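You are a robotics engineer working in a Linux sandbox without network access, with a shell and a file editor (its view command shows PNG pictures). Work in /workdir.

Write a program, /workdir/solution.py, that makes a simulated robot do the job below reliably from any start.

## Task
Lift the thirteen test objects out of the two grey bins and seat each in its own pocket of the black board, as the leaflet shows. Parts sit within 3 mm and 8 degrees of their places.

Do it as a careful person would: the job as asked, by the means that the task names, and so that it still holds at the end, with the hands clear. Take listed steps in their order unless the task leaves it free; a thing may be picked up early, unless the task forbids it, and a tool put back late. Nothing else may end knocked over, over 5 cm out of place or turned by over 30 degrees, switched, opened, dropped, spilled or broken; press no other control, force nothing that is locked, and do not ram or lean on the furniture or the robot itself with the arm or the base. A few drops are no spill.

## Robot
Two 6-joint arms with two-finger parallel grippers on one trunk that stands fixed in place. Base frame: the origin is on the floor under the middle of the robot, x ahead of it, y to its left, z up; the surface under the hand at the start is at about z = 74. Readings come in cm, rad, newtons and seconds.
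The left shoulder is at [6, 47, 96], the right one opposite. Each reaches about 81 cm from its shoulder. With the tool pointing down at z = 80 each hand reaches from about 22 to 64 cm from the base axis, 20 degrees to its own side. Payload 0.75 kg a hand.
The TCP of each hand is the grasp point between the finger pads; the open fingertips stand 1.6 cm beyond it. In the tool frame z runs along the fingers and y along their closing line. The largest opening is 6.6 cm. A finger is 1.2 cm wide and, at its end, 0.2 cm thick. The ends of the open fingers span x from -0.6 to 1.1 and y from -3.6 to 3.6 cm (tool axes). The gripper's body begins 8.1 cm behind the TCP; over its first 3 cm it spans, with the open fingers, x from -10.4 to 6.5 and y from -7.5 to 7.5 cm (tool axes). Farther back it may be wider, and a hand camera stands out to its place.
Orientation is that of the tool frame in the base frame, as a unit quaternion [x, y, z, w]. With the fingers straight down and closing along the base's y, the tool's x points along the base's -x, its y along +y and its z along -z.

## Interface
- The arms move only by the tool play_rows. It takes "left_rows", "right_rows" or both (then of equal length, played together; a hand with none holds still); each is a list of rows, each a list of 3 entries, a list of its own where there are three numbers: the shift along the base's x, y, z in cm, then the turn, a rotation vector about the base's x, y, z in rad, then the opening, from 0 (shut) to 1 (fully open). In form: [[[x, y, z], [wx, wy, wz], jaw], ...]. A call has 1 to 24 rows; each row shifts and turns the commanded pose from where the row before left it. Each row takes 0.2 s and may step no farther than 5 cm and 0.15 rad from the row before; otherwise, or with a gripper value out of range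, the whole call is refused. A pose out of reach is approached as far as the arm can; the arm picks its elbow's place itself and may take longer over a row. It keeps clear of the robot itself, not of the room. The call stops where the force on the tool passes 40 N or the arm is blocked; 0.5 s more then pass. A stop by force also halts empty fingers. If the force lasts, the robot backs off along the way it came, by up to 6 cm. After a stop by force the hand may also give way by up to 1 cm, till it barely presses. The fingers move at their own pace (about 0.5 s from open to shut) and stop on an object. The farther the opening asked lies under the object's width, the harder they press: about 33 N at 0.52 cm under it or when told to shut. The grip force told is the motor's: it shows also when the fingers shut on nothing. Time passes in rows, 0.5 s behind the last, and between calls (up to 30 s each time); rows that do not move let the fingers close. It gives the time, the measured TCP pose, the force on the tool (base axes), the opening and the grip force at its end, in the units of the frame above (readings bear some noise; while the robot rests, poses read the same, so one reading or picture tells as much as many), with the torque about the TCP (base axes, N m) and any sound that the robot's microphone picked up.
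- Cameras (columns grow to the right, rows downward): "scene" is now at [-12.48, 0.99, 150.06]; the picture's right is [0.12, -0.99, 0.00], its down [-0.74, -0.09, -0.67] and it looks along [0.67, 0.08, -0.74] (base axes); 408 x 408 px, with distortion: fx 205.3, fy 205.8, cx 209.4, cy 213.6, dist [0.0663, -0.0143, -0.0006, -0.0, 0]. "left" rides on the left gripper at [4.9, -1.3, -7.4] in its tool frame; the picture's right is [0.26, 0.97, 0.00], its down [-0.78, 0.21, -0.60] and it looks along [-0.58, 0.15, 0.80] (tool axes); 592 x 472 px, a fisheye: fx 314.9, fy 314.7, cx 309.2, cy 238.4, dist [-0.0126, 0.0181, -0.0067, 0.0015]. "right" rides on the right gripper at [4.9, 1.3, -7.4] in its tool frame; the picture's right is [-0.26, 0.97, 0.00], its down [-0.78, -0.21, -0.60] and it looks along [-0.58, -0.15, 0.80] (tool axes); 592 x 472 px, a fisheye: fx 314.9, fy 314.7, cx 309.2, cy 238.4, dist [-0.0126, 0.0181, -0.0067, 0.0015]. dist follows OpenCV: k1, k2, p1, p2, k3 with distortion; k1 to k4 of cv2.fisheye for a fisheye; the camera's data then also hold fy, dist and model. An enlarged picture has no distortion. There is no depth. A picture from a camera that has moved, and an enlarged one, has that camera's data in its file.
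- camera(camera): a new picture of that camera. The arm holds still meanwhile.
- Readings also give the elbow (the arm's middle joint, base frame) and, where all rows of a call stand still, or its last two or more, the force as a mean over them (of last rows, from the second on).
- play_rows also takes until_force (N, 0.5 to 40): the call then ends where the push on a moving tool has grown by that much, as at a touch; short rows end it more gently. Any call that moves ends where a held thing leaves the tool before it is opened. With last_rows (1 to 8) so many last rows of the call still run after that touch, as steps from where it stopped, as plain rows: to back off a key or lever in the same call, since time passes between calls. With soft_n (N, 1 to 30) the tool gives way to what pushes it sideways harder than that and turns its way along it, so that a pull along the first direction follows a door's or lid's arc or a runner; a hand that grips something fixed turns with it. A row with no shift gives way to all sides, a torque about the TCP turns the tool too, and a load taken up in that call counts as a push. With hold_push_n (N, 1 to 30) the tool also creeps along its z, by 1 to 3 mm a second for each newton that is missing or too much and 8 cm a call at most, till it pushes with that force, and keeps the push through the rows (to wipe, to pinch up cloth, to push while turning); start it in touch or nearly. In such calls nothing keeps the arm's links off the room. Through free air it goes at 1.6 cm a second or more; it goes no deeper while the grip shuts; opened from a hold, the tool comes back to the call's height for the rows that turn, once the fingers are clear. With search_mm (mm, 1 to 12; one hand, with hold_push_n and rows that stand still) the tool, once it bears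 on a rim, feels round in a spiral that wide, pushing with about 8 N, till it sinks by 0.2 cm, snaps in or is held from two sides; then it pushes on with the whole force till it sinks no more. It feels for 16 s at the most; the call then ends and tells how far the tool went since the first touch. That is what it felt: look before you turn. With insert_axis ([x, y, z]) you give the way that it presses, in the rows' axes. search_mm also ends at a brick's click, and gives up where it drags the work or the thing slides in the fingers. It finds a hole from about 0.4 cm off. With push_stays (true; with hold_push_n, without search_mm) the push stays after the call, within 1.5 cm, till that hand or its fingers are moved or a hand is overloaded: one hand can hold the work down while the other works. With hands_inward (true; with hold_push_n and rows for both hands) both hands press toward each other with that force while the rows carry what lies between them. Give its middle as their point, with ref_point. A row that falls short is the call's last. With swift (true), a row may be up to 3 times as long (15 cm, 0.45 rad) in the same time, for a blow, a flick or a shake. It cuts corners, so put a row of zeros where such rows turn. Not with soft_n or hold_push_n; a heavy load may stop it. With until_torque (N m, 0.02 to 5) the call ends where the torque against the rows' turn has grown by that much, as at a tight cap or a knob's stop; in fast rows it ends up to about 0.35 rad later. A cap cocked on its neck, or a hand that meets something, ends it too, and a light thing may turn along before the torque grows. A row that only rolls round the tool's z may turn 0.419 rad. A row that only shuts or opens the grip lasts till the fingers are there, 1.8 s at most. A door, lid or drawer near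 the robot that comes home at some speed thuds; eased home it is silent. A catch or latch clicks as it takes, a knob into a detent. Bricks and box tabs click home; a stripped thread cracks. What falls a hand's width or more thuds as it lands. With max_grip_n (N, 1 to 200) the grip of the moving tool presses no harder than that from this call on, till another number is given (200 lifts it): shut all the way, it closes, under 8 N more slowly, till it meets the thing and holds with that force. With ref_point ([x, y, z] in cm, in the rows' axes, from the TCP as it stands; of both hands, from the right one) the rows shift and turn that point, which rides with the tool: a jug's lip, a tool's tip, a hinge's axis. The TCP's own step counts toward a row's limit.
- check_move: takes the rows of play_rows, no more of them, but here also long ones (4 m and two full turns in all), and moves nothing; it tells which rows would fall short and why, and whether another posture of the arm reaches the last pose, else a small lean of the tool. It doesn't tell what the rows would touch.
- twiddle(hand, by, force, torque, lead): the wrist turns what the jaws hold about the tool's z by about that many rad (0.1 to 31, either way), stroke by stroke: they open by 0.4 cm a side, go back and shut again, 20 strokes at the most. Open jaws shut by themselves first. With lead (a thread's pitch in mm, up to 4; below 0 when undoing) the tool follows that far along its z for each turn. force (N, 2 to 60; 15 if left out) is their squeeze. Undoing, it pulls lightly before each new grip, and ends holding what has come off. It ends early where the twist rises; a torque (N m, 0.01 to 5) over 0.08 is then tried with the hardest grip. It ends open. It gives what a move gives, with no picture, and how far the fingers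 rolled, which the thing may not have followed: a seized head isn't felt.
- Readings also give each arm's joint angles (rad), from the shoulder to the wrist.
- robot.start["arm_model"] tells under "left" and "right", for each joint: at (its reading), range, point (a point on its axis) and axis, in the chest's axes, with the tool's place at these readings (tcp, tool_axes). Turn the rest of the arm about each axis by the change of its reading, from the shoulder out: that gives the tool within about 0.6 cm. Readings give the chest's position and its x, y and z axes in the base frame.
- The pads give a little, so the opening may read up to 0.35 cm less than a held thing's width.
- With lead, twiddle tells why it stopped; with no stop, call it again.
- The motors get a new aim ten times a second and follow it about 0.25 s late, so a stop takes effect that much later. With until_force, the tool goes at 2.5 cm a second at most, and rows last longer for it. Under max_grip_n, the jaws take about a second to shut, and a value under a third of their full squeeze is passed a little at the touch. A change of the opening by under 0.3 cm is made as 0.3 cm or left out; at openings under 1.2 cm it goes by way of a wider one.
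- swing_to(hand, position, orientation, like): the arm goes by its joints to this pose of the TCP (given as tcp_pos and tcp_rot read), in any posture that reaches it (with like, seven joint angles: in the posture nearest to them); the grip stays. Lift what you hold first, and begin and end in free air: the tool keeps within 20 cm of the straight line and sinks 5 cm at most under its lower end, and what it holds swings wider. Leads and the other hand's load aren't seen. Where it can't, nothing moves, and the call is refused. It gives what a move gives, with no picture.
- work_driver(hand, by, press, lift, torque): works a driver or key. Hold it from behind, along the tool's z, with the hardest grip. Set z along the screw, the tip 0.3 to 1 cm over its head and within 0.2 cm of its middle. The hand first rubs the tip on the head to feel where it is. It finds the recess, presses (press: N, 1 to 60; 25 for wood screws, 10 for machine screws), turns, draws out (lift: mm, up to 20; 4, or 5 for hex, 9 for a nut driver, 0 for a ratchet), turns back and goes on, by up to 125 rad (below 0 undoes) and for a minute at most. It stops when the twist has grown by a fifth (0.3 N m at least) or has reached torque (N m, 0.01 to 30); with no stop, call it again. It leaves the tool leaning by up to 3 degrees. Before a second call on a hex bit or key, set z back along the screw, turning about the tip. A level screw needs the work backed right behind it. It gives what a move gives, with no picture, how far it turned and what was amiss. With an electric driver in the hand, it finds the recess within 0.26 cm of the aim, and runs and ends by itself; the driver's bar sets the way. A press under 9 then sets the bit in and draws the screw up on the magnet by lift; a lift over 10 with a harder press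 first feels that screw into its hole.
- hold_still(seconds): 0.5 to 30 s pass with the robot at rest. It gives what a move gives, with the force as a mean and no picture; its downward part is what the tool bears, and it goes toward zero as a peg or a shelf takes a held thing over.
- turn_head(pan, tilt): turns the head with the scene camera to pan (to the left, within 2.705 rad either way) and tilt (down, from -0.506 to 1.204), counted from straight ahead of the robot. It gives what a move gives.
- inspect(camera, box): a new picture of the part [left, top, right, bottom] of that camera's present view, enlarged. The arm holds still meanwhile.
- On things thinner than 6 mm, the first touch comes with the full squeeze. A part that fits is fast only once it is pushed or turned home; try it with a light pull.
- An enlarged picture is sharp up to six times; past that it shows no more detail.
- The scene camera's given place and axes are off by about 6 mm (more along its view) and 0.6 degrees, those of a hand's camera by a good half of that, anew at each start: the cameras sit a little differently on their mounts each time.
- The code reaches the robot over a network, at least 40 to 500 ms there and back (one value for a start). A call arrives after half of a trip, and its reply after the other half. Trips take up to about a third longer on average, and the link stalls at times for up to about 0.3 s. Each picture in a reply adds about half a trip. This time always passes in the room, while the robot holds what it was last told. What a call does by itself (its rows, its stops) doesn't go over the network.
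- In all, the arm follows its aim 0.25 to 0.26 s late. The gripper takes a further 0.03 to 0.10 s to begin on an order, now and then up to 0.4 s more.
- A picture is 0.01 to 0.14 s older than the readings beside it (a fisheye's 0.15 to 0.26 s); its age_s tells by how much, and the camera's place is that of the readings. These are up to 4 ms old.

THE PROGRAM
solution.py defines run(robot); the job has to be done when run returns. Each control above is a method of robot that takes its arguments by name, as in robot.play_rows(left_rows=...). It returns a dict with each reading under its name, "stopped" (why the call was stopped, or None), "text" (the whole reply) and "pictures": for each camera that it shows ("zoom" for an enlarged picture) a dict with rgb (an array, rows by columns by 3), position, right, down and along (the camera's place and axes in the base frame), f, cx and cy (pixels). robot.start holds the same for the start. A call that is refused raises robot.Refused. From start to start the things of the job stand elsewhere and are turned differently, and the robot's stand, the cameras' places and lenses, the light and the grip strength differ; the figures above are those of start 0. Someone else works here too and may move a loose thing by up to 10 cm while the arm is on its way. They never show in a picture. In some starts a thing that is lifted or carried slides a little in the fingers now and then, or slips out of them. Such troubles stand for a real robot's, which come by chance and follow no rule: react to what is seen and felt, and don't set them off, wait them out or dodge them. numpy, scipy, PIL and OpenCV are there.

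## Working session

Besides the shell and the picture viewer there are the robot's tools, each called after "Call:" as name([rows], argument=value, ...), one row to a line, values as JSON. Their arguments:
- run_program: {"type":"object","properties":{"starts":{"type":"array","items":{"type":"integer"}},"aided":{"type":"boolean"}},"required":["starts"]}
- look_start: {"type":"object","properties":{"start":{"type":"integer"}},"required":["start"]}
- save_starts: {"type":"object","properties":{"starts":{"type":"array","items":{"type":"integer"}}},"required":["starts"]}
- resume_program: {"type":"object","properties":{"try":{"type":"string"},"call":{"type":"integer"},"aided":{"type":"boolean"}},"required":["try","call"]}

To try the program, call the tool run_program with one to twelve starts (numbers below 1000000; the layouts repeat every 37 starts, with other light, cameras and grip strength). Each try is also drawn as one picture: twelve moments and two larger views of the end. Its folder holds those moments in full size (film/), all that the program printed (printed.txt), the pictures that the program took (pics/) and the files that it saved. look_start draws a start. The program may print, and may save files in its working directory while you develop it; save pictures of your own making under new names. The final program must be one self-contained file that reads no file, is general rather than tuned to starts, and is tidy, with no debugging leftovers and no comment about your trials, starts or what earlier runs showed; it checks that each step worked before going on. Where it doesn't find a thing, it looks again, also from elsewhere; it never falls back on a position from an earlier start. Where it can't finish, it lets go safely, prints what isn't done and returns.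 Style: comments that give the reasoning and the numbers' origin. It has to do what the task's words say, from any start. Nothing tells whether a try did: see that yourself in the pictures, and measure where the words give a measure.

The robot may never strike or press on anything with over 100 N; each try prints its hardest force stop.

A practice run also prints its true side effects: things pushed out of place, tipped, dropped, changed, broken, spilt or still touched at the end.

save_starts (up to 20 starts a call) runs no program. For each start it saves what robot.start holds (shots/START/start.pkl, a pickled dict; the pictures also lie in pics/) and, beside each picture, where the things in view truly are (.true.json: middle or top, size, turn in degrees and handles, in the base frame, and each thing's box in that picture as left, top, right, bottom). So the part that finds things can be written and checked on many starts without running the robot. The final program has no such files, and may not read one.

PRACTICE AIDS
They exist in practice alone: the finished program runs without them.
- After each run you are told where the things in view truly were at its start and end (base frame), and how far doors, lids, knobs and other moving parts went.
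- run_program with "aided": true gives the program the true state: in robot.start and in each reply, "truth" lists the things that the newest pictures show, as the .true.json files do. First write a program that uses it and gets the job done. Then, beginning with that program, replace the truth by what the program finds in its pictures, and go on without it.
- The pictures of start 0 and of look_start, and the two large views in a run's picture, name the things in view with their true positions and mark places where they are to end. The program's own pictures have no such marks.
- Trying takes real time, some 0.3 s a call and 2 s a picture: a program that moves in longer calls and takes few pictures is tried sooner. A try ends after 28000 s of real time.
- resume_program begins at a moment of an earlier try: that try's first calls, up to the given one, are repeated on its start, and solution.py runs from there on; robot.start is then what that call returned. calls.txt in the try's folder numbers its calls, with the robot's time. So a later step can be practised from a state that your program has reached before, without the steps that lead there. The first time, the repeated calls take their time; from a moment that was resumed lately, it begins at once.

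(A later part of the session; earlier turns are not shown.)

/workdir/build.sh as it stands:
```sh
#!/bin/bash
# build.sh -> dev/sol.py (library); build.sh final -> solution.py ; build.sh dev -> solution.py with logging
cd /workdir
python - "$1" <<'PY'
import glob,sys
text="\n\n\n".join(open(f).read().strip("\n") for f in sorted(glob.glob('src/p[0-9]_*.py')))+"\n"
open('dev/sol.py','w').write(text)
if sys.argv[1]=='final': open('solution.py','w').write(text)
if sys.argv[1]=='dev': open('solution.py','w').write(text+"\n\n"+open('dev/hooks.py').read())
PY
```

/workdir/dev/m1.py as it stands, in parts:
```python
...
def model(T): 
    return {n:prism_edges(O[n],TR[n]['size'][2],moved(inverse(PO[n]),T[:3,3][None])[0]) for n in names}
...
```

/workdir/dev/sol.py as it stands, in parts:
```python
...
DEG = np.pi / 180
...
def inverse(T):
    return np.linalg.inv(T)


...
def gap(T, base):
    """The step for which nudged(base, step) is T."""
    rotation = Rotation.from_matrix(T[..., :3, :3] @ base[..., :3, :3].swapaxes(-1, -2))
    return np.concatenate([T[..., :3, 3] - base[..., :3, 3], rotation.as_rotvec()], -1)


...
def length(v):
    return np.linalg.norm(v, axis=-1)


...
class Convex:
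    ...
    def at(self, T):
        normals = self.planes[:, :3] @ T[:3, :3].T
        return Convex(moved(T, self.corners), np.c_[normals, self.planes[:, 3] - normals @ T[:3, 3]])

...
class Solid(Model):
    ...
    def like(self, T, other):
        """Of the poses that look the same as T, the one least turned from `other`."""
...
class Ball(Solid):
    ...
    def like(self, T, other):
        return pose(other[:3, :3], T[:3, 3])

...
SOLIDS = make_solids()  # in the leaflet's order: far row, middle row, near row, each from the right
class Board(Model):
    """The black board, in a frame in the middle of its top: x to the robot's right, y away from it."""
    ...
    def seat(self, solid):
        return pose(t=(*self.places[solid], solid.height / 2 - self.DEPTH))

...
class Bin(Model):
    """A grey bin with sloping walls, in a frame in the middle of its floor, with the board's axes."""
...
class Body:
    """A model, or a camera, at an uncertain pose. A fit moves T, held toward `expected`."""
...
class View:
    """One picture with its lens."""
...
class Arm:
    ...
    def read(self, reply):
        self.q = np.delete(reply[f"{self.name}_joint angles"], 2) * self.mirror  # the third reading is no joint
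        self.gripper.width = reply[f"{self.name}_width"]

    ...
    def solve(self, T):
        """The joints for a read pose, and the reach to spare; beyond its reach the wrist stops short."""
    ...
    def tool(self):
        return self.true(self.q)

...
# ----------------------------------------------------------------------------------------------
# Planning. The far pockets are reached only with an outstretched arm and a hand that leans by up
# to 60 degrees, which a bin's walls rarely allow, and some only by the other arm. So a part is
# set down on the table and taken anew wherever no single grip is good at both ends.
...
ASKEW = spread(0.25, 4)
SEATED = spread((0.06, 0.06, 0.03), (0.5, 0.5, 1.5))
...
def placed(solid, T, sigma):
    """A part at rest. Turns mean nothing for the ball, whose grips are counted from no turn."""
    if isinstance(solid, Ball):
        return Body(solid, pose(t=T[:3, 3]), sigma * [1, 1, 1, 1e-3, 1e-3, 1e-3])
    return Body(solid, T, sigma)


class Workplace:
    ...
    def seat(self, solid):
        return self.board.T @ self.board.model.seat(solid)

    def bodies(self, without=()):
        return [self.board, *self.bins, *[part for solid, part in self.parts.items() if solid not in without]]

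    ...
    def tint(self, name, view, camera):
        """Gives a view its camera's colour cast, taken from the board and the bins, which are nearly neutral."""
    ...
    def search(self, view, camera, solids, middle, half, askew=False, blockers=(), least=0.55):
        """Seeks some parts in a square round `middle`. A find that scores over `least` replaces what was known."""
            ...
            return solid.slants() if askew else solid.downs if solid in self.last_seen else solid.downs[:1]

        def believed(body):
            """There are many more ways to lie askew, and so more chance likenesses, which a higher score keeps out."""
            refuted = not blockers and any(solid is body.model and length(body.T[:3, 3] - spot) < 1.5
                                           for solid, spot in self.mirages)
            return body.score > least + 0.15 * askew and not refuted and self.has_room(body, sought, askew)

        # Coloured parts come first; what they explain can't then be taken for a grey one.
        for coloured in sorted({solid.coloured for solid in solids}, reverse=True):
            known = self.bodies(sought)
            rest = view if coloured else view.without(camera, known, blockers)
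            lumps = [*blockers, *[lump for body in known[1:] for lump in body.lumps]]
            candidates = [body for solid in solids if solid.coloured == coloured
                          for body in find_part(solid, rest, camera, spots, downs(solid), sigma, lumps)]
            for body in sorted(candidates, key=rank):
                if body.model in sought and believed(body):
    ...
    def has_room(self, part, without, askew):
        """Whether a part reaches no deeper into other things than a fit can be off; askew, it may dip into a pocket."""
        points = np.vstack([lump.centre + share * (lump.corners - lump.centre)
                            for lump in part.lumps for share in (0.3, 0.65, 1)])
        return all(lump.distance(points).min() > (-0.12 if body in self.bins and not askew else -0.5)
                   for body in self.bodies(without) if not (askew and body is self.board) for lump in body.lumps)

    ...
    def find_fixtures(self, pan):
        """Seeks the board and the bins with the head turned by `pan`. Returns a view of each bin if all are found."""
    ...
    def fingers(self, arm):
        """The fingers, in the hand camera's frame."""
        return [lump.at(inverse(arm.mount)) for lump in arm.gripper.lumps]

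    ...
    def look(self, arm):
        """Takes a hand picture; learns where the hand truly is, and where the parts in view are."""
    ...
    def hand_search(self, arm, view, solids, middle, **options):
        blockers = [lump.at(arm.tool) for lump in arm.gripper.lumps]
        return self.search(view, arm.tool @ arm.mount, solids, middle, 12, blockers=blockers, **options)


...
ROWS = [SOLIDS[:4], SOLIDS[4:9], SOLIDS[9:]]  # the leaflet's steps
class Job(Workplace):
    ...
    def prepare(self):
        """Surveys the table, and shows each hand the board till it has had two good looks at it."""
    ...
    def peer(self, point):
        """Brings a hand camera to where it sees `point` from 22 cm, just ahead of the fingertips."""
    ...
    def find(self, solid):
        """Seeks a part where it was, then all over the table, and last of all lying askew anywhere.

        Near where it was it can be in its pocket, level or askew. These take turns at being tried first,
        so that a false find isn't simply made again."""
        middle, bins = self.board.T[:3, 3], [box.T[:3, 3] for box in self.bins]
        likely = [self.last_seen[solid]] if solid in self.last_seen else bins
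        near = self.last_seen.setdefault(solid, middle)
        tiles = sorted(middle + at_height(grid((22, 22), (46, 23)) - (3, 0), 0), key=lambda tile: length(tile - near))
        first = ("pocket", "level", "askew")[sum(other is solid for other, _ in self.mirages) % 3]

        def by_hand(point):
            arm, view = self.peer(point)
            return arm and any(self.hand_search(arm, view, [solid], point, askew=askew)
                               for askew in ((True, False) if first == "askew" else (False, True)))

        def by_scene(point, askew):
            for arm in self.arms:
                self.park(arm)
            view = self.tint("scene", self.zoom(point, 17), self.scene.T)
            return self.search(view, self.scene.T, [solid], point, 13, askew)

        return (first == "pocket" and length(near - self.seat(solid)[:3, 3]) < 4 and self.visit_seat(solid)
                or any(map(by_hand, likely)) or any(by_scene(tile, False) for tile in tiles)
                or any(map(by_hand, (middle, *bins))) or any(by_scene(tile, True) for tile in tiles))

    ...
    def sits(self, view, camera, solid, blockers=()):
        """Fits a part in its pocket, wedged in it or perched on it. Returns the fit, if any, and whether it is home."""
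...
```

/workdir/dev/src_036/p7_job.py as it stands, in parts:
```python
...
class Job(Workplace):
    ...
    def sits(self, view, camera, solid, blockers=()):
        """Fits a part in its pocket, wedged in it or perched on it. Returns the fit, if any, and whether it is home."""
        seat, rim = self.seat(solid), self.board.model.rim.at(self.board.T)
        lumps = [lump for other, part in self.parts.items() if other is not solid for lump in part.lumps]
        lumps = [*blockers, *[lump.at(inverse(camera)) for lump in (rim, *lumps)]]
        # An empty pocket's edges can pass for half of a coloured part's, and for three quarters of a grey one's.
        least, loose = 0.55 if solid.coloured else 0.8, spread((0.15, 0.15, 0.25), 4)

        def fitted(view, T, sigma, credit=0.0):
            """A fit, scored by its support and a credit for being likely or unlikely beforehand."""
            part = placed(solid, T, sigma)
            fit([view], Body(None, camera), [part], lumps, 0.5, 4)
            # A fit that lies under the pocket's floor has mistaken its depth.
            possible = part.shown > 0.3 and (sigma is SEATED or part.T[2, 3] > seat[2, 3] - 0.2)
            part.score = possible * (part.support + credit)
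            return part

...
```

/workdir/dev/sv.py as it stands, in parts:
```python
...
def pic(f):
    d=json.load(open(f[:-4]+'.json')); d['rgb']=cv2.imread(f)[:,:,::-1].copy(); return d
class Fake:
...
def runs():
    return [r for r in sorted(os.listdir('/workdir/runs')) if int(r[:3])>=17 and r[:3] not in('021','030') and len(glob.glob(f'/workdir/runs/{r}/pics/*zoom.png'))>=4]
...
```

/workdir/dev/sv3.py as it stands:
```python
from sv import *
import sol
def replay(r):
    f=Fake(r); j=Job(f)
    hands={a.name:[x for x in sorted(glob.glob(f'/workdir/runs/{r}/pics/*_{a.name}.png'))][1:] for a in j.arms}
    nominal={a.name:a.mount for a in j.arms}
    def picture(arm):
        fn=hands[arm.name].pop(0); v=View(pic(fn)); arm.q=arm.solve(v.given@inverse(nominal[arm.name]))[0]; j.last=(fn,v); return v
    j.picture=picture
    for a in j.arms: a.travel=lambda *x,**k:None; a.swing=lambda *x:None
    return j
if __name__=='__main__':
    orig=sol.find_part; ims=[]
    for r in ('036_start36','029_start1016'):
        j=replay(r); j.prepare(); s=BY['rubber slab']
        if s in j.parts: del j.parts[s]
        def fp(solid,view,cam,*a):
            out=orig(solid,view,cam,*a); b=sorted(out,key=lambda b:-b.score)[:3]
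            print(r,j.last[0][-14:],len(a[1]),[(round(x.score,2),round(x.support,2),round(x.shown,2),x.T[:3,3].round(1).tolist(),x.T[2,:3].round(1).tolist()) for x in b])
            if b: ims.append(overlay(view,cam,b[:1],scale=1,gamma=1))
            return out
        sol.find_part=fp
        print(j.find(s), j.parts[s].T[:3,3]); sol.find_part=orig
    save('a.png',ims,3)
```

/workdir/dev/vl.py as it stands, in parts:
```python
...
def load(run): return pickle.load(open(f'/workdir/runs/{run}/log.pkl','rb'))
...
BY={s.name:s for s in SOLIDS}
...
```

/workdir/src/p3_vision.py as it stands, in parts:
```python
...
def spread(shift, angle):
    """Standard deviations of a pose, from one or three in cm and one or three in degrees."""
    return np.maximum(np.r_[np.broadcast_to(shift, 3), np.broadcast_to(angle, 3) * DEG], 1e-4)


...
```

```bash
cd /workdir/dev && cat > sv5.py <<'PY'
from sv import *
import sol
half=int(sys.argv[1]); rng=np.random.default_rng(half)
rs=[r for r in sorted(os.listdir('/workdir/runs')) if r[:3] in('022','023','024','034') and os.path.exists(f'/workdir/runs/{r}/data.pkl')][half::2]
orig=sol.find_part; t0=time.time()
for r in rs:
    data=[d for d in pickle.load(open(f'/workdir/runs/{r}/data.pkl','rb')) if d.get('kind')=='look' and not d['cargo'] and d['after'][2,3]>81 and abs(d['after'][1,3]-d['state']['board'][1,3])>22 and d['n']>4]
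    for k in rng.choice(len(data),2,replace=False):
        d=data[k]; st=d['state']; j=Job(Fake(r)); arm=j.arms[d['arm']=='right']
        j.board=Body(Board(),st['board']); j.bins=[Body(Bin(),T) for T in st['bins']]
        j.seated=j.board.model.filled; j.seated|={BY[n] for n in st['seated']}
        arm.gripper.width=d['width']; cam=d['after']@d['mount']; bl=[l.at(d['after']) for l in arm.gripper.lumps]
        p=dict(d['pic']); p['rgb']=cv2.imdecode(p['rgb'],1); view=j.tint('h',View(p),cam)
        mid=min((b.T[:3,3] for b in j.bins),key=lambda m:length(m-cam[:3,3]))
        for name in ('rubber slab','steel cylinder','small skittle'):
            s=BY[name]
            if name not in st['parts']: continue
            for askew in (False,True):
                j.parts={BY[n]:Body(BY[n],T,P) for n,(T,P) in st['parts'].items()}; T0=j.parts[s].T; j.last_seen={s:mid}
                log=[]
                def fp(*a):
                    out=orig(*a); log.append((out,min(8+2*len(a[4]),20))); return out
                sol.find_part=fp
                j.search(view,cam,[s],mid,12,askew,bl,least=5)
                out,n=log[0]; n=len(out)-50 if len(out)>50 else len(out)-25 if len(out)>25 else len(out)
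                ok=[j.has_room(b,{s},askew) for b in out]; near=[length(b.T[:3,3]-T0[:3,3])<3 for b in out]; exact=[length(b.T[:3,3]-T0[:3,3])<0.6 for b in out]
                best=lambda sel,m:max([b.score for b,o,x in zip(out[:m],ok,sel) if o and x],default=0)
                far=[not x for x in near]; shown=d['sup'].get(name,(0,0))[1]*(length(T0[:2,3]-mid[:2])<15)
                print(r,d['n'],name.split()[1],int(askew),f'{best(far,n):.2f} {best(far,None):.2f} {best(exact,n):.2f} {best(exact,None):.2f} {shown:.2f}',flush=True)
    if time.time()-t0>1000: break
PY
(OMP_NUM_THREADS=1 timeout 560 python sv5.py 0 > m0.txt & OMP_NUM_THREADS=1 timeout 560 python sv5.py 1 > m1.txt; wait); cat > sv6.py <<'PY'
import numpy as np
np.set_printoptions(precision=2,suppress=True,linewidth=200)
rows=[l.split() for f in('m0.txt','m1.txt') for l in open(f)]
for n in('slab','cylinder','skittle'):
    for a in '01':
        v=np.array([[float(x) for x in r[4:]] for r in rows if r[2]==n and r[3]==a]); p=v[v[:,4]>0.7]
        print(n,a,len(v),'false old',np.sort(v[:,0])[-6:],'new',np.sort(v[:,1])[-6:],'| true',len(p),'old',np.sort(p[:,2])[:6],'new',np.sort(p[:,3])[:6])
PY
python sv6.py
```

```text
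slab 0 14 false old [0.36 0.37 0.39 0.47 0.49 0.54] new [0.44 0.44 0.47 0.54 0.59 0.6 ] | true 1 old [0.77] new [0.77]
slab 1 14 false old [0.66 0.66 0.71 0.75 0.77 0.77] new [0.7  0.71 0.74 0.76 0.77 0.77] | true 1 old [0.88] new [0.88]
cylinder 0 14 false old [0.53 0.55 0.58 0.61 0.62 0.64] new [0.54 0.55 0.61 0.62 0.64 0.68] | true 5 old [0.68 0.93 0.97 0.98 1.  ] new [0.7  0.93 0.97 0.98 1.  ]
cylinder 1 14 false old [0.79 0.82 0.85 0.89 0.96 0.97] new [0.85 0.87 0.89 0.96 0.96 0.97] | true 5 old [0.5  0.92 0.99 1.   1.  ] new [0.5  0.92 0.99 1.   1.  ]
skittle 0 14 false old [0.4  0.41 0.41 0.42 0.44 0.46] new [0.44 0.44 0.46 0.51 0.52 0.57] | true 4 old [0.65 0.77 0.93 0.97] new [0.71 0.81 0.93 0.97]
skittle 1 13 false old [0.59 0.63 0.64 0.69 0.72 0.87] new [0.64 0.69 0.71 0.72 0.75 0.87] | true 4 old [0.78 0.78 0.99 1.  ] new [0.78 0.78 0.99 1.  ]
```

```bash
cd /workdir && python - <<'PY'
p='src/p6_workplace.py'; s=open(p).read()
old=s[s.index('            """There are many more ways to lie askew'):s.index("        # Coloured parts come first")]
new='''            """Much else is grey, and there are many ways to lie askew; higher scores keep chance likenesses out."""
            refuted = not blockers and any(solid is body.model and length(body.T[:3, 3] - spot) < 1.5
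                                           for solid, spot in self.mirages)
            bound = least + 0.05 * (not body.model.coloured) + 0.15 * askew
            return body.score > bound and not refuted and self.has_room(body, sought, askew)

'''
open(p,'w').write(s.replace(old,new))
p='src/p7_job.py'; s=open(p).read()
old=s[s.index("        def by_hand(point):"):s.index("        def by_scene(point, askew):")]
new='''        def by_hand(point, wary=False):
            """A label or a bin's corner can pass for a grey part; a wary look takes only a clear find that is level."""
            arm, view = self.peer(point)
            if arm and wary and not solid.coloured:
                return self.hand_search(arm, view, [solid], point, least=0.7)
            return arm and any(self.hand_search(arm, view, [solid], point, askew=askew)
                               for askew in ((True, False) if first == "askew" else (False, True)))

'''
s=s.replace(old,new)
old=s[s.index("                or any(map(by_hand, likely))"):s.index("    # Planning.\n")]
new='''                or any(by_hand(point, wary=first != "askew") for point in likely)
                or any(by_scene(tile, False) for tile in tiles)
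                or any(map(by_hand, (near, middle, *bins))) or any(by_scene(tile, True) for tile in tiles))

'''
s=s.replace(old,new)
open(p,'w').write(s)
PY
./build.sh; awk 'length>120' dev/sol.py
cd dev && cat > sv7.py <<'PY'
from sv3 import *
import sol
s=BY['steel cylinder']; ofit=sol.fit
for r in [x for x in runs() if x[:3] in('035','036')]:
    fs=sorted(glob.glob(f'/workdir/runs/{r}/pics/*.png')); z=[i for i,f in enumerate(fs) if 'zoom' in f]
    j=replay(r); j.prepare(); j.seated|=set(SOLIDS)
    for o in SOLIDS: j.parts[o]=placed(o,j.seat(o),SEATED)
    for zi in (z[-2:] if r.endswith('36') else z[-1:]):
        def show(tag,view,cam,bl):
            log=[]
            def f2(views,camera,bodies,*a,**k):
                x=ofit(views,camera,bodies,*a,**k); log.append(bodies[0]); return x
            sol.fit=f2; best,home=j.sits(view,cam,s,bl); sol.fit=ofit
            def d(b):
                g=gap(s.like(b.T,j.seat(s)),j.seat(s)); return f'{b.support:.2f}({length(g[:2]):.2f},{g[2]:.2f},{length(g[3:])/DEG:.0f})'
            print(r[4:],tag,home,' '.join(d(b) for b in log[:5]),'best',best and d(best))
        show('scene',View(pic(fs[zi])),j.scene.T,())
        for f in fs[zi+1:zi+4]:
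            if 'zoom' in f: break
            arm=j.arms['right' in f]; v=View(pic(f)); arm.q=arm.solve(v.given@inverse(Job(Fake(r)).arms['right' in f].mount))[0]; j.picture=lambda a:v
            if f==fs[zi+3]: arm.gripper.width=3.5
            j.seated.discard(s); j.parts[s]=placed(s,j.seat(s),ASKEW); j.look(arm)
            if f!=fs[zi+1]: show(f[-12:-4],v,arm.tool@arm.mount,j.fingers(arm))
PY
python sv7.py
```

```text
start1048 scene False 0.77(0.08,-0.00,0) 0.77(0.08,-0.04,1) 0.74(0.10,0.11,1) 0.70(0.20,0.26,1) 0.40(0.09,1.40,1) best NoneTraceback (most recent call last):
  File "/workdir/dev/sv7.py", line 21, in <module>
    if f==fs[zi+3]: arm.gripper.width=3.5
          ~~^^^^^^
IndexError: list index out of range
```

```bash
cd /workdir/dev && sed -i 's/if f==fs\[zi+3\]: arm.gripper.width=3.5/arm.gripper.width=3.5 if fs.index(f)==zi+3 else 6.6/' sv7.py && python sv7.py
```

```text
start1048 scene False 0.77(0.08,-0.00,0) 0.77(0.08,-0.04,1) 0.74(0.10,0.11,1) 0.70(0.20,0.26,1) 0.40(0.09,1.40,1) best None
start1048 517_left True 0.86(0.04,-0.01,0) 0.99(0.04,-0.28,3) 0.98(0.05,-0.18,3) 0.96(0.08,-0.09,3) 0.62(0.08,0.84,3) best 0.98(0.05,-0.18,3)
start27 scene False 0.73(0.04,-0.01,0) 0.77(0.05,-0.05,1) 0.72(0.09,0.08,1) 0.46(0.08,0.58,3) 0.45(0.09,1.36,3) best None
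start27 535_left True 0.87(0.04,-0.01,0) 0.99(0.03,-0.23,3) 0.98(0.08,-0.10,3) 0.96(0.14,0.03,3) 0.45(0.05,1.02,1) best 0.98(0.08,-0.10,3)
start28 scene True 0.75(0.07,-0.01,0) 0.81(0.09,0.00,5) 0.80(0.12,0.14,5) 0.48(0.10,0.59,4) 0.35(0.07,1.35,3) best 0.81(0.09,0.00,5)
start29 scene False 0.59(0.03,-0.00,0) 0.58(0.03,-0.03,1) 0.57(0.10,0.11,1) 0.39(0.08,0.61,3) 0.33(0.07,1.28,4) best None
start29 527_left True 0.84(0.06,-0.01,0) 0.97(0.10,-0.40,2) 0.96(0.06,-0.27,2) 0.92(0.09,-0.12,3) 0.54(0.04,0.92,6) best 0.92(0.09,-0.12,3)
start30 scene True 0.88(0.02,0.00,0) 0.86(0.04,-0.00,1) 0.85(0.07,0.14,1) 0.48(0.06,0.61,3) 0.42(0.08,1.33,2) best 0.86(0.04,-0.00,1)
start31 scene True 0.78(0.04,-0.01,0) 0.83(0.09,-0.06,1) 0.84(0.12,0.08,1) 0.41(0.07,0.58,3) 0.33(0.06,1.25,5) best 0.83(0.09,-0.06,1)
start32 scene True 0.84(0.04,-0.01,0) 0.83(0.06,-0.05,1) 0.80(0.11,0.09,1) 0.41(0.08,0.59,3) 0.45(0.08,1.29,6) best 0.83(0.06,-0.05,1)
start33 scene False 0.71(0.04,0.00,0) 0.78(0.10,0.03,3) 0.77(0.12,0.19,3) 0.47(0.13,0.61,3) 0.49(0.10,1.12,10) best None
start33 520_left True 0.96(0.04,-0.01,0) 1.00(0.06,-0.25,3) 0.99(0.02,-0.13,3) 0.94(0.09,0.01,4) 0.67(0.08,0.89,3) best 0.99(0.02,-0.13,3)
start34 scene False 0.70(0.01,-0.00,0) 0.76(0.03,-0.02,2) 0.75(0.09,0.12,2) 0.41(0.11,0.58,2) 0.35(0.10,1.41,1) best None
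start34 552_left True 0.77(0.04,-0.01,0) 0.96(0.09,-0.45,2) 0.94(0.05,-0.33,2) 0.92(0.04,-0.19,2) 0.52(0.03,0.97,6) best 0.92(0.04,-0.19,2)
start35 scene False 0.67(0.04,0.00,0) 0.68(0.05,0.02,2) 0.66(0.09,0.17,2) 0.38(0.11,0.61,2) 0.30(0.07,1.24,6) best None
start35 528_left True 0.91(0.01,-0.01,0) 0.98(0.09,-0.30,1) 0.97(0.03,-0.18,1) 0.95(0.02,-0.05,1) 0.60(0.01,0.79,6) best 0.97(0.03,-0.18,1)
start36 scene False 0.61(0.05,-0.00,0) 0.75(0.05,-0.02,3) 0.76(0.12,0.14,4) 0.39(0.12,0.60,4) 0.32(0.05,1.30,4) best None
start36 520_left False 0.73(0.01,-0.01,0) 0.97(0.05,-0.44,3) 0.96(0.01,-0.33,3) 0.94(0.05,-0.20,3) 0.50(0.02,0.85,5) best 1.00(0.37,1.02,24)
start36 522_left True 1.00(0.09,-0.03,0) 1.00(0.06,-0.10,0) 1.00(0.07,-0.08,0) 0.58(0.06,0.55,0) 0.54(0.05,1.15,3) best 1.00(0.06,-0.10,0)
start36 scene False 0.77(0.06,0.00,0) 0.79(0.09,-0.00,2) 0.75(0.12,0.15,2) 0.43(0.10,0.62,3) 0.39(0.06,1.32,5) best None
start36 553_left True 0.87(0.05,-0.01,0) 0.96(0.09,-0.35,2) 0.95(0.05,-0.24,2) 0.92(0.06,-0.11,2) 0.60(0.05,0.85,5) best 0.92(0.06,-0.11,2)
```

```bash
cd /workdir/dev && cat > sv8.py <<'PY'
from sv import *
import sol
ofit=sol.fit; res={}
for r in runs()[int(sys.argv[1])::2]:
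    f=Fake(r); z=list(f.zoom); j=Job(f)
    if not j.find_fixtures(0): continue
    full=r[:3] in('017','018','022','023','024','034','035','036') and len(z)>4
    for tag,fn in [('empty',z[1])]+[('full',z[-1])]*full:
        v=View(pic(fn))
        j.parts={o:placed(o,j.seat(o),SEATED) for o in SOLIDS} if tag=='full' else {}
        for s in SOLIDS:
            log=[]
            def f2(views,camera,bodies,*a,**k):
                x=ofit(views,camera,bodies,*a,**k); log.append(bodies[0]); return x
            sol.fit=f2; j.sits(v,j.scene.T,s); sol.fit=ofit
            b=max(log,key=lambda b:b.score); g=gap(s.like(b.T,j.seat(s)),j.seat(s))
            res.setdefault((s.name,tag),[]).append((min(b.score,b.support),length(g[:3])<.24 and length(g[3:])<6*DEG))
pickle.dump(res,open(f'sv8_{sys.argv[1]}.pkl','wb'))
PY
(OMP_NUM_THREADS=1 python sv8.py 0 & OMP_NUM_THREADS=1 python sv8.py 1; wait); python - <<'PY'
import pickle,numpy as np
np.set_printoptions(precision=2,suppress=True,linewidth=200)
a,b=[pickle.load(open(f'/workdir/dev/sv8_{i}.pkl','rb')) for i in(0,1)]
for n in dict.fromkeys(k[0] for k in a):
    e=np.array(a[n,'empty']+b[n,'empty']); f=np.array(a[n,'full']+b[n,'full'])
    print(f'{n:18s} empty',len(e),np.sort(e[:,0])[-4:],'full',len(f),np.sort(f[:,0])[:6],'off',int((1-f[:,1]).sum()))
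PY
```

```text
oval block         empty 92 [0.25 0.25 0.26 0.28] full 52 [0.83 0.86 0.86 0.86 0.89 0.91] off 0
triangle block     empty 92 [0.19 0.19 0.21 0.21] full 52 [0.92 0.92 0.93 0.93 0.94 0.94] off 0
small skittle      empty 92 [0.39 0.39 0.39 0.41] full 52 [0.87 0.88 0.88 0.9  0.9  0.9 ] off 0
cross block        empty 92 [0.41 0.42 0.42 0.42] full 52 [0.77 0.78 0.79 0.79 0.79 0.79] off 0
test bar           empty 92 [0.39 0.4  0.4  0.41] full 52 [0.82 0.86 0.87 0.88 0.89 0.89] off 0
wooden ball        empty 92 [0.26 0.26 0.27 0.27] full 52 [0.86 0.87 0.89 0.91 0.91 0.91] off 0
t-shaped block     empty 92 [0.39 0.41 0.42 0.42] full 52 [0.8  0.81 0.81 0.83 0.83 0.84] off 0
wooden spool       empty 92 [0.34 0.34 0.34 0.36] full 52 [1 1 1 1 1 1] off 0
test cube          empty 92 [0.46 0.47 0.48 0.48] full 52 [0.81 0.83 0.83 0.84 0.84 0.84] off 0
rubber slab        empty 92 [0.44 0.45 0.45 0.46] full 52 [0.89 0.9  0.9  0.91 0.91 0.91] off 0
hexagon block      empty 92 [0.35 0.35 0.36 0.38] full 52 [0.8  0.82 0.85 0.86 0.86 0.86] off 0
half-round block   empty 92 [0.25 0.26 0.26 0.27] full 52 [0.96 0.99 0.99 0.99 1.   1.  ] off 0
steel cylinder     empty 92 [0.28 0.29 0.29 0.31] full 52 [0.58 0.66 0.67 0.67 0.68 0.71] off 0
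```

```bash
cd /workdir && python - <<'PY'
p='src/p7_job.py'; s=open(p).read()
old=s[s.index("        # An empty pocket's edges can pass for half"):s.index("        def fitted(view, T, sigma, credit=0.0):")]
new='''        # An empty pocket's edges can pass for half of a part's, and in a hand camera for 0.75 of a grey one's.
        least, loose = 0.8 if blockers and not solid.coloured else 0.55, spread((0.15, 0.15, 0.25), 4)

'''
open(p,'w').write(s.replace(old,new))
PY
diff -r dev/src_036 src -x __pycache__; cat dev/tweak_drop2.py; cat dev/dr.py; ls runs | grep ^031
```

```text
diff -r -x __pycache__ dev/src_036/p3_vision.py src/p3_vision.py
314d313
<     bodies = [Body(solid, T, sigma) for T in distinct(candidates, min(8 + 2 * len(downs), 20), 0.9)]
316c315,317
<     for body in bodies:
---
> 
>     def refined(T):
>         body = Body(solid, T, sigma)
319c320,327
<     return bodies
---
>         return body
> 
>     bodies = sorted(map(refined, distinct(candidates, min(8 + 2 * len(downs), 20), 0.9)), key=lambda body: -body.score)
>     # A fit can lock on to a shadow, or to the wrong one of two parallel edges, so weak ones are begun again from
>     # up to 1.2 cm and 8 degrees aside.
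>     steps = [np.r_[x, y, 0, 0, 0, 8 * DEG * (-1) ** i] for i, (x, y) in enumerate(grid((1.21, 0.6), (1.21, 0.6)))]
>     weak = bodies[:2] if bodies and bodies[0].score < 0.8 else []
>     return bodies + [refined(nudged(body.T, step)) for body in weak for step in steps]
diff -r -x __pycache__ dev/src_036/p6_workplace.py src/p6_workplace.py
85c85
<             """There are many more ways to lie askew, and so more chance likenesses, which a higher score keeps out."""
---
>             """Much else is grey, and there are many ways to lie askew; higher scores keep chance likenesses out."""
88c88,89
<             return body.score > least + 0.15 * askew and not refuted and self.has_room(body, sought, askew)
---
>             bound = least + 0.05 * (not body.model.coloured) + 0.15 * askew
>             return body.score > bound and not refuted and self.has_room(body, sought, askew)
diff -r -x __pycache__ dev/src_036/p7_job.py src/p7_job.py
82c82,83
<         def by_hand(point):
---
>         def by_hand(point, wary=False):
>             """A label or a bin's corner can pass for a grey part; a wary look takes only a clear find that is level."""
83a85,86
>             if arm and wary and not solid.coloured:
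>                 return self.hand_search(arm, view, [solid], point, least=0.7)
94,95c97,99
<                 or any(map(by_hand, likely)) or any(by_scene(tile, False) for tile in tiles)
<                 or any(map(by_hand, (middle, *bins))) or any(by_scene(tile, True) for tile in tiles))
---
>                 or any(by_hand(point, wary=first != "askew") for point in likely)
>                 or any(by_scene(tile, False) for tile in tiles)
>                 or any(map(by_hand, (near, middle, *bins))) or any(by_scene(tile, True) for tile in tiles))
324,325c328,329
<         # An empty pocket's edges can pass for half of a coloured part's, and for three quarters of a grey one's.
<         least, loose = 0.55 if solid.coloured else 0.8, spread((0.15, 0.15, 0.25), 4)
---
>         # An empty pocket's edges can pass for half of a part's, and in a hand camera for 0.75 of a grey one's.
>         least, loose = 0.8 if blockers and not solid.coloured else 0.55, spread((0.15, 0.15, 0.25), 4)
_rng = np.random.default_rng(int(time.time()))
_dropped = []
if not hasattr(Arm, "_init0"): Arm._init0 = Arm.__init__
class _Dropper:
    def __init__(s, r, arm): s.r, s.arm = r, arm
    def __getattr__(s, name): return getattr(s.r, name)
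    def play_rows(s, **kw):
        (key, rows), = kw.items(); arm = s.arm
        if arm.cargo and len(rows) > 8 and _dropped.count(arm.cargo.model) < 2 and _rng.random() < (0.7 if len(rows) > 20 else 0.05):
            _dropped.append(arm.cargo.model); k = int(_rng.integers(len(rows) // 4, 3 * len(rows) // 4))
            opened = round(min(1, (arm.gripper.width + 1.2) / 6.6), 2)
            s.r.play_rows(**{key: rows[:k] + [[r[0], r[1], opened] for r in rows[k:k + 3]]})
            rep = s.r.play_rows(**{key: [[[0, 0, 0], [0, 0, 0], 0]]})
            _log("DROP", arm.cargo.model.name, f"row {k}/{len(rows)} at", rep[arm.name + "_tcp_pos"])
            return dict(rep, stopped="emulated: the held thing left the tool")
        return s.r.play_rows(**kw)
def _init(self, robot, name):
    Arm._init0(self, robot, name); self.robot = _Dropper(robot, self)
Arm.__init__ = _init
import sys,re,glob
for run in sorted(glob.glob(f'/workdir/runs/{sys.argv[1]}*')):
    print('==',run[-9:],end='')
    for l in open(run+'/log.txt'):
        t=l[14:].strip()
        if t.startswith('DROP'): print('\n',l[1:5],t[5:13],re.search(r'row (\S+)',t)[1],'z',t.split(',')[-1].strip(' ]')[:4],end=': ')
        elif t.startswith('search') and not re.search(r'for \d',t):
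            m=re.search(r"\[\('(.*?)', (\[.*?\]), (.*?)\)\]",t)
            print((m[1][:4]+m[2].replace(' ','')+m[3]+('A' if 'True' in t else '')+' ') if m else '.',end='')
        elif t.startswith('TROUBLE') and 'slipped out' not in t: print('<'+t[8:].replace('the ','')[:45]+'>',end=' ')
        elif t.startswith(('SET ASIDE','NOT SEATED','review DOUBT','REFUSED','Traceback')): print('<'+t[:22]+'>',end=' ')
        elif ' 0.00 -> ' in t: print('g',end=' ')
        elif t.startswith('SEATED'): print('S',end=' ')
    print()
031_start1015
031_start1017
031_start1018
031_start1039
```

```bash
cd /workdir && sed 's/_dropped.count(arm.cargo.model) < 2/_dropped.count(arm.cargo.model) < 3/' dev/tweak_drop2.py > dev/tweak.py && cat >> dev/tweak.py <<'PY'
_grey = [s for s in SOLIDS if not s.coloured]
ROWS[:] = [_grey]
if not hasattr(Job, "_do0"): Job._do0 = Job.do
Job.do = lambda self: {s: t for s, t in Job._do0(self).items() if s in _grey}
PY
cp dev/tweak.py dev/tweak_dropgrey.py; tail -22 dev/hooks.py | cut -c1-200; ./build.sh dev
```

```text
    if not a: _D.data.append(dict(kind="sits", solid=solid.name, pic=dict(_D.pic, rgb=cv2.imencode(".png", _D.pic["rgb"])[1]), camera=camera, state=_state(self)))
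    if r[0] is None: _log("NOT SEATED" if a else "review DOUBT", solid.name, "no fit", tr and a and (tr["centre"], tr["yaw"], tr["tilt"]) or ""); return r
    _log(("SEATED" if r[1] else "NOT SEATED") if a else ("review ok" if r[1] else "review DOUBT"), solid.name, f"sup {r[0].support:.2f} off", _six(gap(solid.like(r[0].T, seat), seat)), tr and a and (t
@_wrap(Job, "set_aside")
def _(orig, self, arm):
    _log("SET ASIDE", arm.cargo.model.name); return orig(self, arm)
@_wrap(Job, "attempt")
def _(orig, self, *a):
    r = orig(self, *a)
    if r is not None and not isinstance(r, Trouble): _log("REFUSED", r)
    return r
_Tinit = Trouble.__init__
def _ti(self, *a): _Tinit(self, *a); _log("TROUBLE", *a)
Trouble.__init__ = _ti
_run = run
def run(robot):
    _D.f = open("log.txt", "w"); _D.data = []; _D.n = _D.calls = 0; _D.t0 = time.time(); _D.rt = 0.0
    if os.path.exists("/workdir/dev/tweak.py"): exec(open("/workdir/dev/tweak.py").read(), globals())
    try: _run(_Robot(robot))
    except Exception: _log(traceback.format_exc()); print(traceback.format_exc()[-200:])
    finally:
        _log(f"END real {time.time() - _D.t0:.0f}s in calls {_D.rt:.0f}s"); pickle.dump(_D.data, open("data.pkl", "wb"))
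```

Call:
run_program(starts=[36,1016,29,31], aided=true)

```text
start 36: the program ran to its end; ended at 808 s after 306 calls; force stops 0; side effects: none; picture: runs/037_start36/film.png
truly, at the start (base frame, cm): cross block middle [64.7, -41.0, 76.0], turned 49.0 degrees; small skittle middle [55.4, 40.7, 77.6], turned 21.0 degrees; triangle block middle [47.6, -28.3, 76.0], turned -66.0 degrees; oval block middle [62.4, 36.5, 75.9], turned 34.0 degrees; test cube middle [46.7, -39.1, 76.0], turned -55.0 degrees; wooden spool middle [56.5, -42.1, 76.6], turned -101.0 degrees; t-shaped block middle [62.7, 28.6, 76.0], turned -16.0 degrees; wooden ball middle [50.0, 33.7, 76.5], turned 99.0 degrees; test bar middle [63.1, -33.2, 75.9], turned -89.0 degrees; steel cylinder middle [52.6, 25.8, 76.8], turned -82.0 degrees; half-round block middle [47.8, 26.7, 76.0], turned 98.0 degrees; hexagon block middle [46.2, 40.8, 76.1], turned -54.0 degrees; rubber slab middle [56.9, -28.4, 75.8], turned -136.0 degrees
truly, at the end (base frame, cm): cross block middle [64.7, -41.0, 76.0], turned 49.0 degrees; small skittle middle [62.0, 3.5, 77.8], turned 77.0 degrees; triangle block middle [47.6, -28.3, 76.0], turned -66.0 degrees; oval block middle [62.4, 36.5, 75.9], turned 34.0 degrees; test cube middle [46.7, -39.1, 76.0], turned -55.0 degrees; wooden spool middle [56.5, -42.1, 76.6], turned -101.0 degrees; t-shaped block middle [62.7, 28.6, 76.0], turned -16.0 degrees; wooden ball middle [50.0, 33.7, 76.5], turned 99.0 degrees; test bar middle [63.1, -33.2, 75.9], turned -89.0 degrees; steel cylinder middle [48.0, 10.5, 77.0], turned 14.0 degrees; half-round block middle [47.8, 26.7, 76.0], turned 98.0 degrees; hexagon block middle [46.2, 40.8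, 76.1], turned -54.0 degrees; rubber slab middle [47.9, -10.5, 76.0], turned -90.0 degrees
All thirteen parts are seated.

start 1016: the program ran to its end; ended at 888 s after 271 calls; force stops 0; side effects: none; picture: runs/037_start1016/film.png
truly, at the start (base frame, cm): cross block middle [62.2, -46.6, 76.0], turned -4.0 degrees; small skittle middle [64.3, 39.0, 77.6], turned 51.0 degrees; triangle block middle [52.7, -36.4, 76.0], turned -67.0 degrees; oval block middle [47.4, 33.1, 75.9], turned 88.0 degrees; test cube middle [61.3, -38.1, 76.0], turned -132.0 degrees; wooden spool middle [62.1, -31.8, 76.6], turned 141.0 degrees; t-shaped block middle [53.6, 21.1, 76.0], turned -94.0 degrees; wooden ball middle [64.9, 22.3, 76.5], turned -97.0 degrees; test bar middle [50.9, -29.8, 75.9], turned 11.0 degrees; steel cylinder middle [53.4, 27.8, 76.8], turned 147.0 degrees; half-round block middle [63.6, 33.7, 76.0], turned 169.0 degrees; hexagon block middle [57.0, 35.1, 76.1], turned -56.0 degrees; rubber slab middle [47.1, -43.4, 75.8], turned 36.0 degrees
truly, at the end (base frame, cm): cross block middle [62.2, -46.6, 76.0], turned -4.0 degrees; small skittle middle [61.9, -1.5, 77.8], turned 110.0 degrees; triangle block middle [52.7, -36.4, 76.0], turned -67.0 degrees; oval block middle [47.4, 33.1, 75.9], turned 88.0 degrees; test cube middle [61.3, -38.1, 76.0], turned -132.0 degrees; wooden spool middle [62.1, -31.8, 76.6], turned 141.0 degrees; t-shaped block middle [53.6, 21.1, 76.0], turned -94.0 degrees; wooden ball middle [64.9, 22.3, 76.5], turned -97.0 degrees; test bar middle [50.9, -29.8, 75.9], turned 11.0 degrees; steel cylinder middle [48.0, 5.6, 77.0], turned 58.0 degrees; half-round block middle [63.6, 33.7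, 76.0], turned 169.0 degrees; hexagon block middle [57.0, 35.1, 76.1], turned -56.0 degrees; rubber slab middle [48.0, -15.5, 76.0], turned 90.0 degrees
All thirteen parts are seated.

start 29: the program ran to its end; ended at 687 s after 232 calls; force stops 0; side effects: none; picture: runs/037_start29/film.png
truly, at the start (base frame, cm): cross block middle [53.4, -29.6, 76.0], turned -130.0 degrees; small skittle middle [63.8, 32.8, 77.6], turned -110.0 degrees; triangle block middle [46.4, -30.5, 76.0], turned -100.0 degrees; oval block middle [54.1, 42.6, 75.9], turned 58.0 degrees; test cube middle [60.4, -27.4, 76.0], turned -15.0 degrees; wooden spool middle [44.3, -19.2, 76.6], turned -29.0 degrees; t-shaped block middle [55.5, 35.9, 76.0], turned -168.0 degrees; wooden ball middle [44.4, 31.1, 76.5], turned -105.0 degrees; test bar middle [52.9, -21.4, 75.9], turned -47.0 degrees; steel cylinder middle [49.9, 34.6, 76.8], turned 149.0 degrees; half-round block middle [45.6, 46.8, 76.0], turned -104.0 degrees; hexagon block middle [45.2, 40.1, 76.1], turned -169.0 degrees; rubber slab middle [61.2, -33.7, 75.8], turned -90.0 degrees; leaflet middle [81.0, 10.7, 87.3], turned -92.0 degrees
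truly, at the end (base frame, cm): cross block middle [53.4, -29.6, 76.0], turned -130.0 degrees; small skittle middle [61.9, 8.5, 77.8], turned -94.0 degrees; triangle block middle [46.4, -30.5, 76.0], turned -100.0 degrees; oval block middle [54.1, 42.6, 75.9], turned 58.0 degrees; test cube middle [60.4, -27.4, 76.0], turned -15.0 degrees; wooden spool middle [44.3, -19.2, 76.6], turned -29.0 degrees; t-shaped block middle [58.9, 36.8, 76.0], turned -146.0 degrees; wooden ball middle [44.4, 31.1, 76.5], turned -105.0 degrees; test bar middle [52.9, -21.4, 75.9], turned -47.0 degrees; steel cylinder middle [54.3, 33.4, 75.4], turned -103.0 degrees; half-round block middle [45.6, 46.8, 76.0], turned -104.0 degrees; hexagon block middle [45.2, 40.1, 76.1], turned -169.0 degrees; rubber slab middle [47.9, -5.5, 76.0], turned 90.0 degrees
Not done: the steel cylinder isn't in its pocket (no grip takes the steel cylinder to its pocket).

start 31: the program ran to its end; ended at 4012 s after 721 calls; force stops 14, the hardest at 64 N; side effects: bin is still touched; picture: runs/037_start31/film.png
truly, at the start (base frame, cm): cross block middle [63.2, -38.5, 76.0], turned -65.0 degrees; small skittle middle [58.9, 25.2, 77.6], turned -82.0 degrees; triangle block middle [53.9, -37.4, 76.0], turned -144.0 degrees; oval block middle [53.7, 29.4, 75.9], turned 92.0 degrees; test cube middle [65.3, -32.0, 76.0], turned -178.0 degrees; wooden spool middle [50.2, -29.3, 76.6], turned 131.0 degrees; t-shaped block middle [46.4, 31.4, 76.0], turned 79.0 degrees; wooden ball middle [55.1, 18.6, 76.5], turned -25.0 degrees; test bar middle [47.4, -39.0, 75.9], turned -103.0 degrees; steel cylinder middle [57.4, 35.6, 76.8], turned 139.0 degrees; half-round block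 middle [64.5, 25.6, 76.0], turned 90.0 degrees; hexagon block middle [64.2, 34.6, 76.1], turned 158.0 degrees; rubber slab middle [54.9, -45.9, 75.8], turned -76.0 degrees
truly, at the end (base frame, cm): cross block middle [63.2, -38.5, 76.0], turned -65.0 degrees; small skittle middle [62.0, -1.5, 77.8], turned 169.0 degrees; triangle block middle [53.9, -37.6, 76.0], turned -147.0 degrees; oval block middle [53.7, 29.4, 75.9], turned 92.0 degrees; test cube middle [65.3, -32.0, 76.0], turned -178.0 degrees; wooden spool middle [50.0, -29.6, 76.6], turned 129.0 degrees; t-shaped block middle [44.2, 34.2, 76.0], turned 90.0 degrees; wooden ball middle [66.0, 20.4, 76.5], turned -43.0 degrees; test bar middle [47.4, -39.0, 75.9], turned -103.0 degrees; steel cylinder middle [44.6, 31.0, 75.4], turned 136.0 degrees; half-round block middle [64.7, 25.7, 76.0], turned 94.0 degrees; hexagon block middle [64.2, 34.6, 76.1], turned 158.0 degrees; rubber slab middle [54.2, -29.3, 76.8], turned -21.0 degrees; leaflet middle [80.1, -3.8, 87.3], turned -92.0 degrees; pen pot middle [84.5, 47.0, 78.9], turned -90.0 degrees
Not done: the rubber slab isn't in its pocket (the rubber slab can't be found).
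Not done: the steel cylinder isn't in its pocket (the left arm stopped in row 7 (left hand): the force on the tool passed its limit at 64 N (the readings are from after the stop); the commanded pose is now the measured one).
```

```bash
cd /workdir && python dev/dr.py 037 | cut -c1-1500; grep -n '!!' runs/037_start31/log.txt | cut -c1-170 | head -30
```

```text
== start1016.rubb[47.0,-43.4,75.8]1.0 g g 
   58 small sk 15/24 z 80.7: <NOT SEATED small skitt> <small skittle isn't in its pocket> smal[54.8,-3.4,77.2]-0.01 g 
   80 small sk 16/24 z 81.4: ...................smal[63.2,6.0,78.6]-0.53A .<small skittle isn't where it was> .smal[61.7,4.9,77.1]-0.0 .<grip planned for small skittle no longer suit> .<grip planned for small skittle no longer suit> .g 
  143 small sk 14/21 z 81.7: smal[36.4,13.6,75.1]0.04A g S g 
  188 rubber s 13/24 z 80.5: <NOT SEATED rubber slab> <rubber slab isn't in its pocket> rubb[48.5,-19.8,77.2]1.0 g S .g <NOT SEATED steel cylin> g S 
== 7_start29.rubb[61.1,-34.3,75.8]1.0 g 
   34 small sk 7/24 z 81.8: .................smal[63.5,22.8,78.6]0.95A g 
   69 small sk 8/12 z 87.3: smal[63.0,20.0,77.2]-0.0 g 
   87 small sk 15/24 z 79.4: g S g 
  138 rubber s 14/24 z 80.8: <NOT SEATED rubber slab> <rubber slab isn't in its pocket> rubb[53.5,-7.9,77.2]1.0 g S g 
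  180 steel cy 3/11 z 79.9: 
  183 steel cy 7/13 z 84.3: stee[54.2,33.1,75.4]0.0 <no grip takes steel cylinder to its pocket> stee[45.5,32.1,76.8]1.0 stee[43.0,27.4,76.8]1.0 <grip planned for steel cylinder no longer sui> .<steel cylinder isn't where it was> ...stee[42.6,40.5,75.4]-0.0 <no grip takes steel cylinder to its pocket> stee[54.1,32.7,75.4]0.0 <no grip takes steel cylinder to its pocket> .......stee[42.6,46.3,75.4]0.0 <no grip takes steel cylinder to its pocket> stee[41.0,37.4,76.4]0.92A .<steel cylinder isn't where it was> ...stee[42.7,38.6,75.4]-0.0 <no grip takes steel cylinder to its pocket> stee[54.2,32.6,75.4]-0.0 <no grip takes steel cylinder to its pocket> 
== 7_start31g 
   34 small sk 7/24 z 84.2: smal[46.0,18.8,75.7]0.0 g 
   49 small sk 8/13 z 80.7: smal[46.1,18.8,75.7]0.0 g 
   68 small sk 15/24 z 81.6: .smal[61.8,-0.9,77.2]-0.0 ..g g S .g 
  139 rubber s 14/24 z 84.4: rubb[52.9,-33.7,75.1]0.0 g 
  156 rubber s 14/24 z 84.6: rubb[43.5,-28.4,76.9]-0.01 .<rubber slab isn't where it was> .....................rubb[42.6,18.6,77.5]0.61A .<rubber slab isn't where it was> .....................rubb[43.0,18.9,76.7]0.17A <no grip takes rubber slab to its pocket> .......................rubb[53.0,-30.9,76.7]0.13A g 
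  276 steel cy 6/11 z 80.2: 
  281 steel cy 6/24 z 85.2: .stee[53.2,21.9,75.4]-0.0 g 
  301 steel cy 12/24 z 84.6: .stee[42.8,18.2,75.4]0.0 <no grip takes steel cylinder to its pocket> .....stee[42.8,29.5,75.4]0.0 .<rubber slab isn't where it was> .....................rubb[64.7,17.2,77.3]0.54A <no grip takes rubber slab to its pocket> rubb[62.8,17.7,77.5]0.48A <no grip takes steel cylinder to its pocket> ...stee[42.8,22.4,75.4]-0.0 ...<rubber slab isn't where it was> .......................................<rubber slab can't be found> <no grip takes steel cylinder to its pocket> ..stee[42.8,25.3,75.4]-0.0 <rubber slab can't be found> <no grip takes steel cylinder to its pocket> ............................rubb[63.8,29.7,77.0]0.13A ...stee[64.9,40.8,75.0]-0.0 .<rubber slab isn't where it was> ...................rubb[60.2,-3.0,78.8]0.66A ..g <fingers didn't close on rubber slab as expect> .............................rubb[43.4,-19.8,77.0]0.39A .<rubber slab isn't where it was> .....................rubb[64.8,17.1,77.1]0.53A <no grip takes rubber slab to its pocket> ........................................<steel cylinder isn't where it was> stee[65.7,30.3,76.9]0.83A ....g <fingers didn't close on steel cylinder as exp> ...stee[63.8,27.2,75.4]-0.0 <no grip takes steel cylinder to its pocket> .stee[61.6,15.2,75.0]-0.0 <rubber slab can't be found> wood[66.0,20.0,76.5]1.0 ..g <left arm stopped in row 6 (left hand): force > <left arm stopped in row 7 (left hand): force > <left arm stopped in row 7 (left hand): force > <left arm stopped in row 6 (left hand): force > <lef
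== 7_start36g 
   35 small sk 7/24 z 83.1: ..smal[63.8,33.2,75.8]0.0 <no grip takes small skittle to its pocket> smal[55.8,37.6,75.7]0.0 .<rubber slab isn't where it was> ................rubb[56.7,-28.6,75.8]1.0 .g 
   83 rubber s 8/12 z 79.2: ................rubb[56.6,-28.5,75.8]1.0 .g 
  120 rubber s 13/22 z 80.3: rubb[48.8,-11.9,77.2]1.0 g S g 
  161 steel cy 12/21 z 81.6: 
  164 steel cy 4/13 z 84.9: <NOT SEATED steel cylin> stee[46.6,11.8,76.8]-0.0 <grip planned for steel cylinder no longer sui> g 
  182 steel cy 6/11 z 79.2: <NOT SEATED steel cylin> <steel cylinder isn't in its pocket> stee[45.4,9.5,76.8]-0.01 g S <grip planned for small skittle no longer suit> g 
  231 small sk 17/24 z 80.2: smal[36.8,22.4,75.3]-0.0 g 
  250 small sk 11/24 z 83.8: smal[46.3,14.0,77.2]-0.0 g g S 
785:[ 694 3782.2]   !! play_rows stopped in row 6 (left hand): the force on the tool passed its limit at 40 N (the readings are from after the stop); the commanded pose i
791:[ 696 3807.4]   !! play_rows stopped in row 7 (left hand): the force on the tool passed its limit at 59 N (the readings are from after the stop); the commanded pose i
797:[ 698 3831.2]   !! play_rows stopped in row 7 (left hand): the force on the tool passed its limit at 59 N (the readings are from after the stop); the commanded pose i
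803:[ 700 3855.1]   !! play_rows stopped in row 6 (left hand): the force on the tool passed its limit at 46 N (the readings are from after the stop); the commanded pose i
809:[ 702 3877.3]   !! play_rows stopped in row 7 (left hand): the force on the tool passed its limit at 60 N (the readings are from after the stop); the commanded pose i
815:[ 704 3899.4]   !! play_rows stopped in row 5 (left hand): the force on the tool passed its limit at 40 N (the readings are from after the stop); the commanded pose i
821:[ 706 3922.2]   !! play_rows stopped in row 7 (left hand): the force on the tool passed its limit at 64 N (the readings are from after the stop); the commanded pose i
827:[ 708 3944.4]   !! play_rows stopped in row 5 (left hand): the force on the tool passed its limit at 46 N (the readings are from after the stop); the commanded pose i
833:[ 710 3966.8]   !! play_rows stopped in row 7 (left hand): the force on the tool passed its limit at 63 N (the readings are from after the stop); the commanded pose i
839:[ 712 3989.9]   !! play_rows stopped in row 7 (left hand): the force on the tool passed its limit at 64 N (the readings are from after the stop); the commanded pose i
843:[ 714 3994.9]   !! play_rows stopped in row 7 (left hand): the force on the tool passed its limit at 62 N (the readings are from after the stop); the commanded pose i
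847:[ 716 3999.5]   !! play_rows stopped in row 6 (left hand): the force on the tool passed its limit at 48 N (the readings are from after the stop); the commanded pose i
850:[ 718 4004.5]   !! play_rows stopped in row 7 (left hand): the force on the tool passed its limit at 59 N (the readings are from after the stop); the commanded pose i
853:[ 720 4009.4]   !! play_rows stopped in row 7 (left hand): the force on the tool passed its limit at 56 N (the readings are from after the stop); the commanded pose i
```

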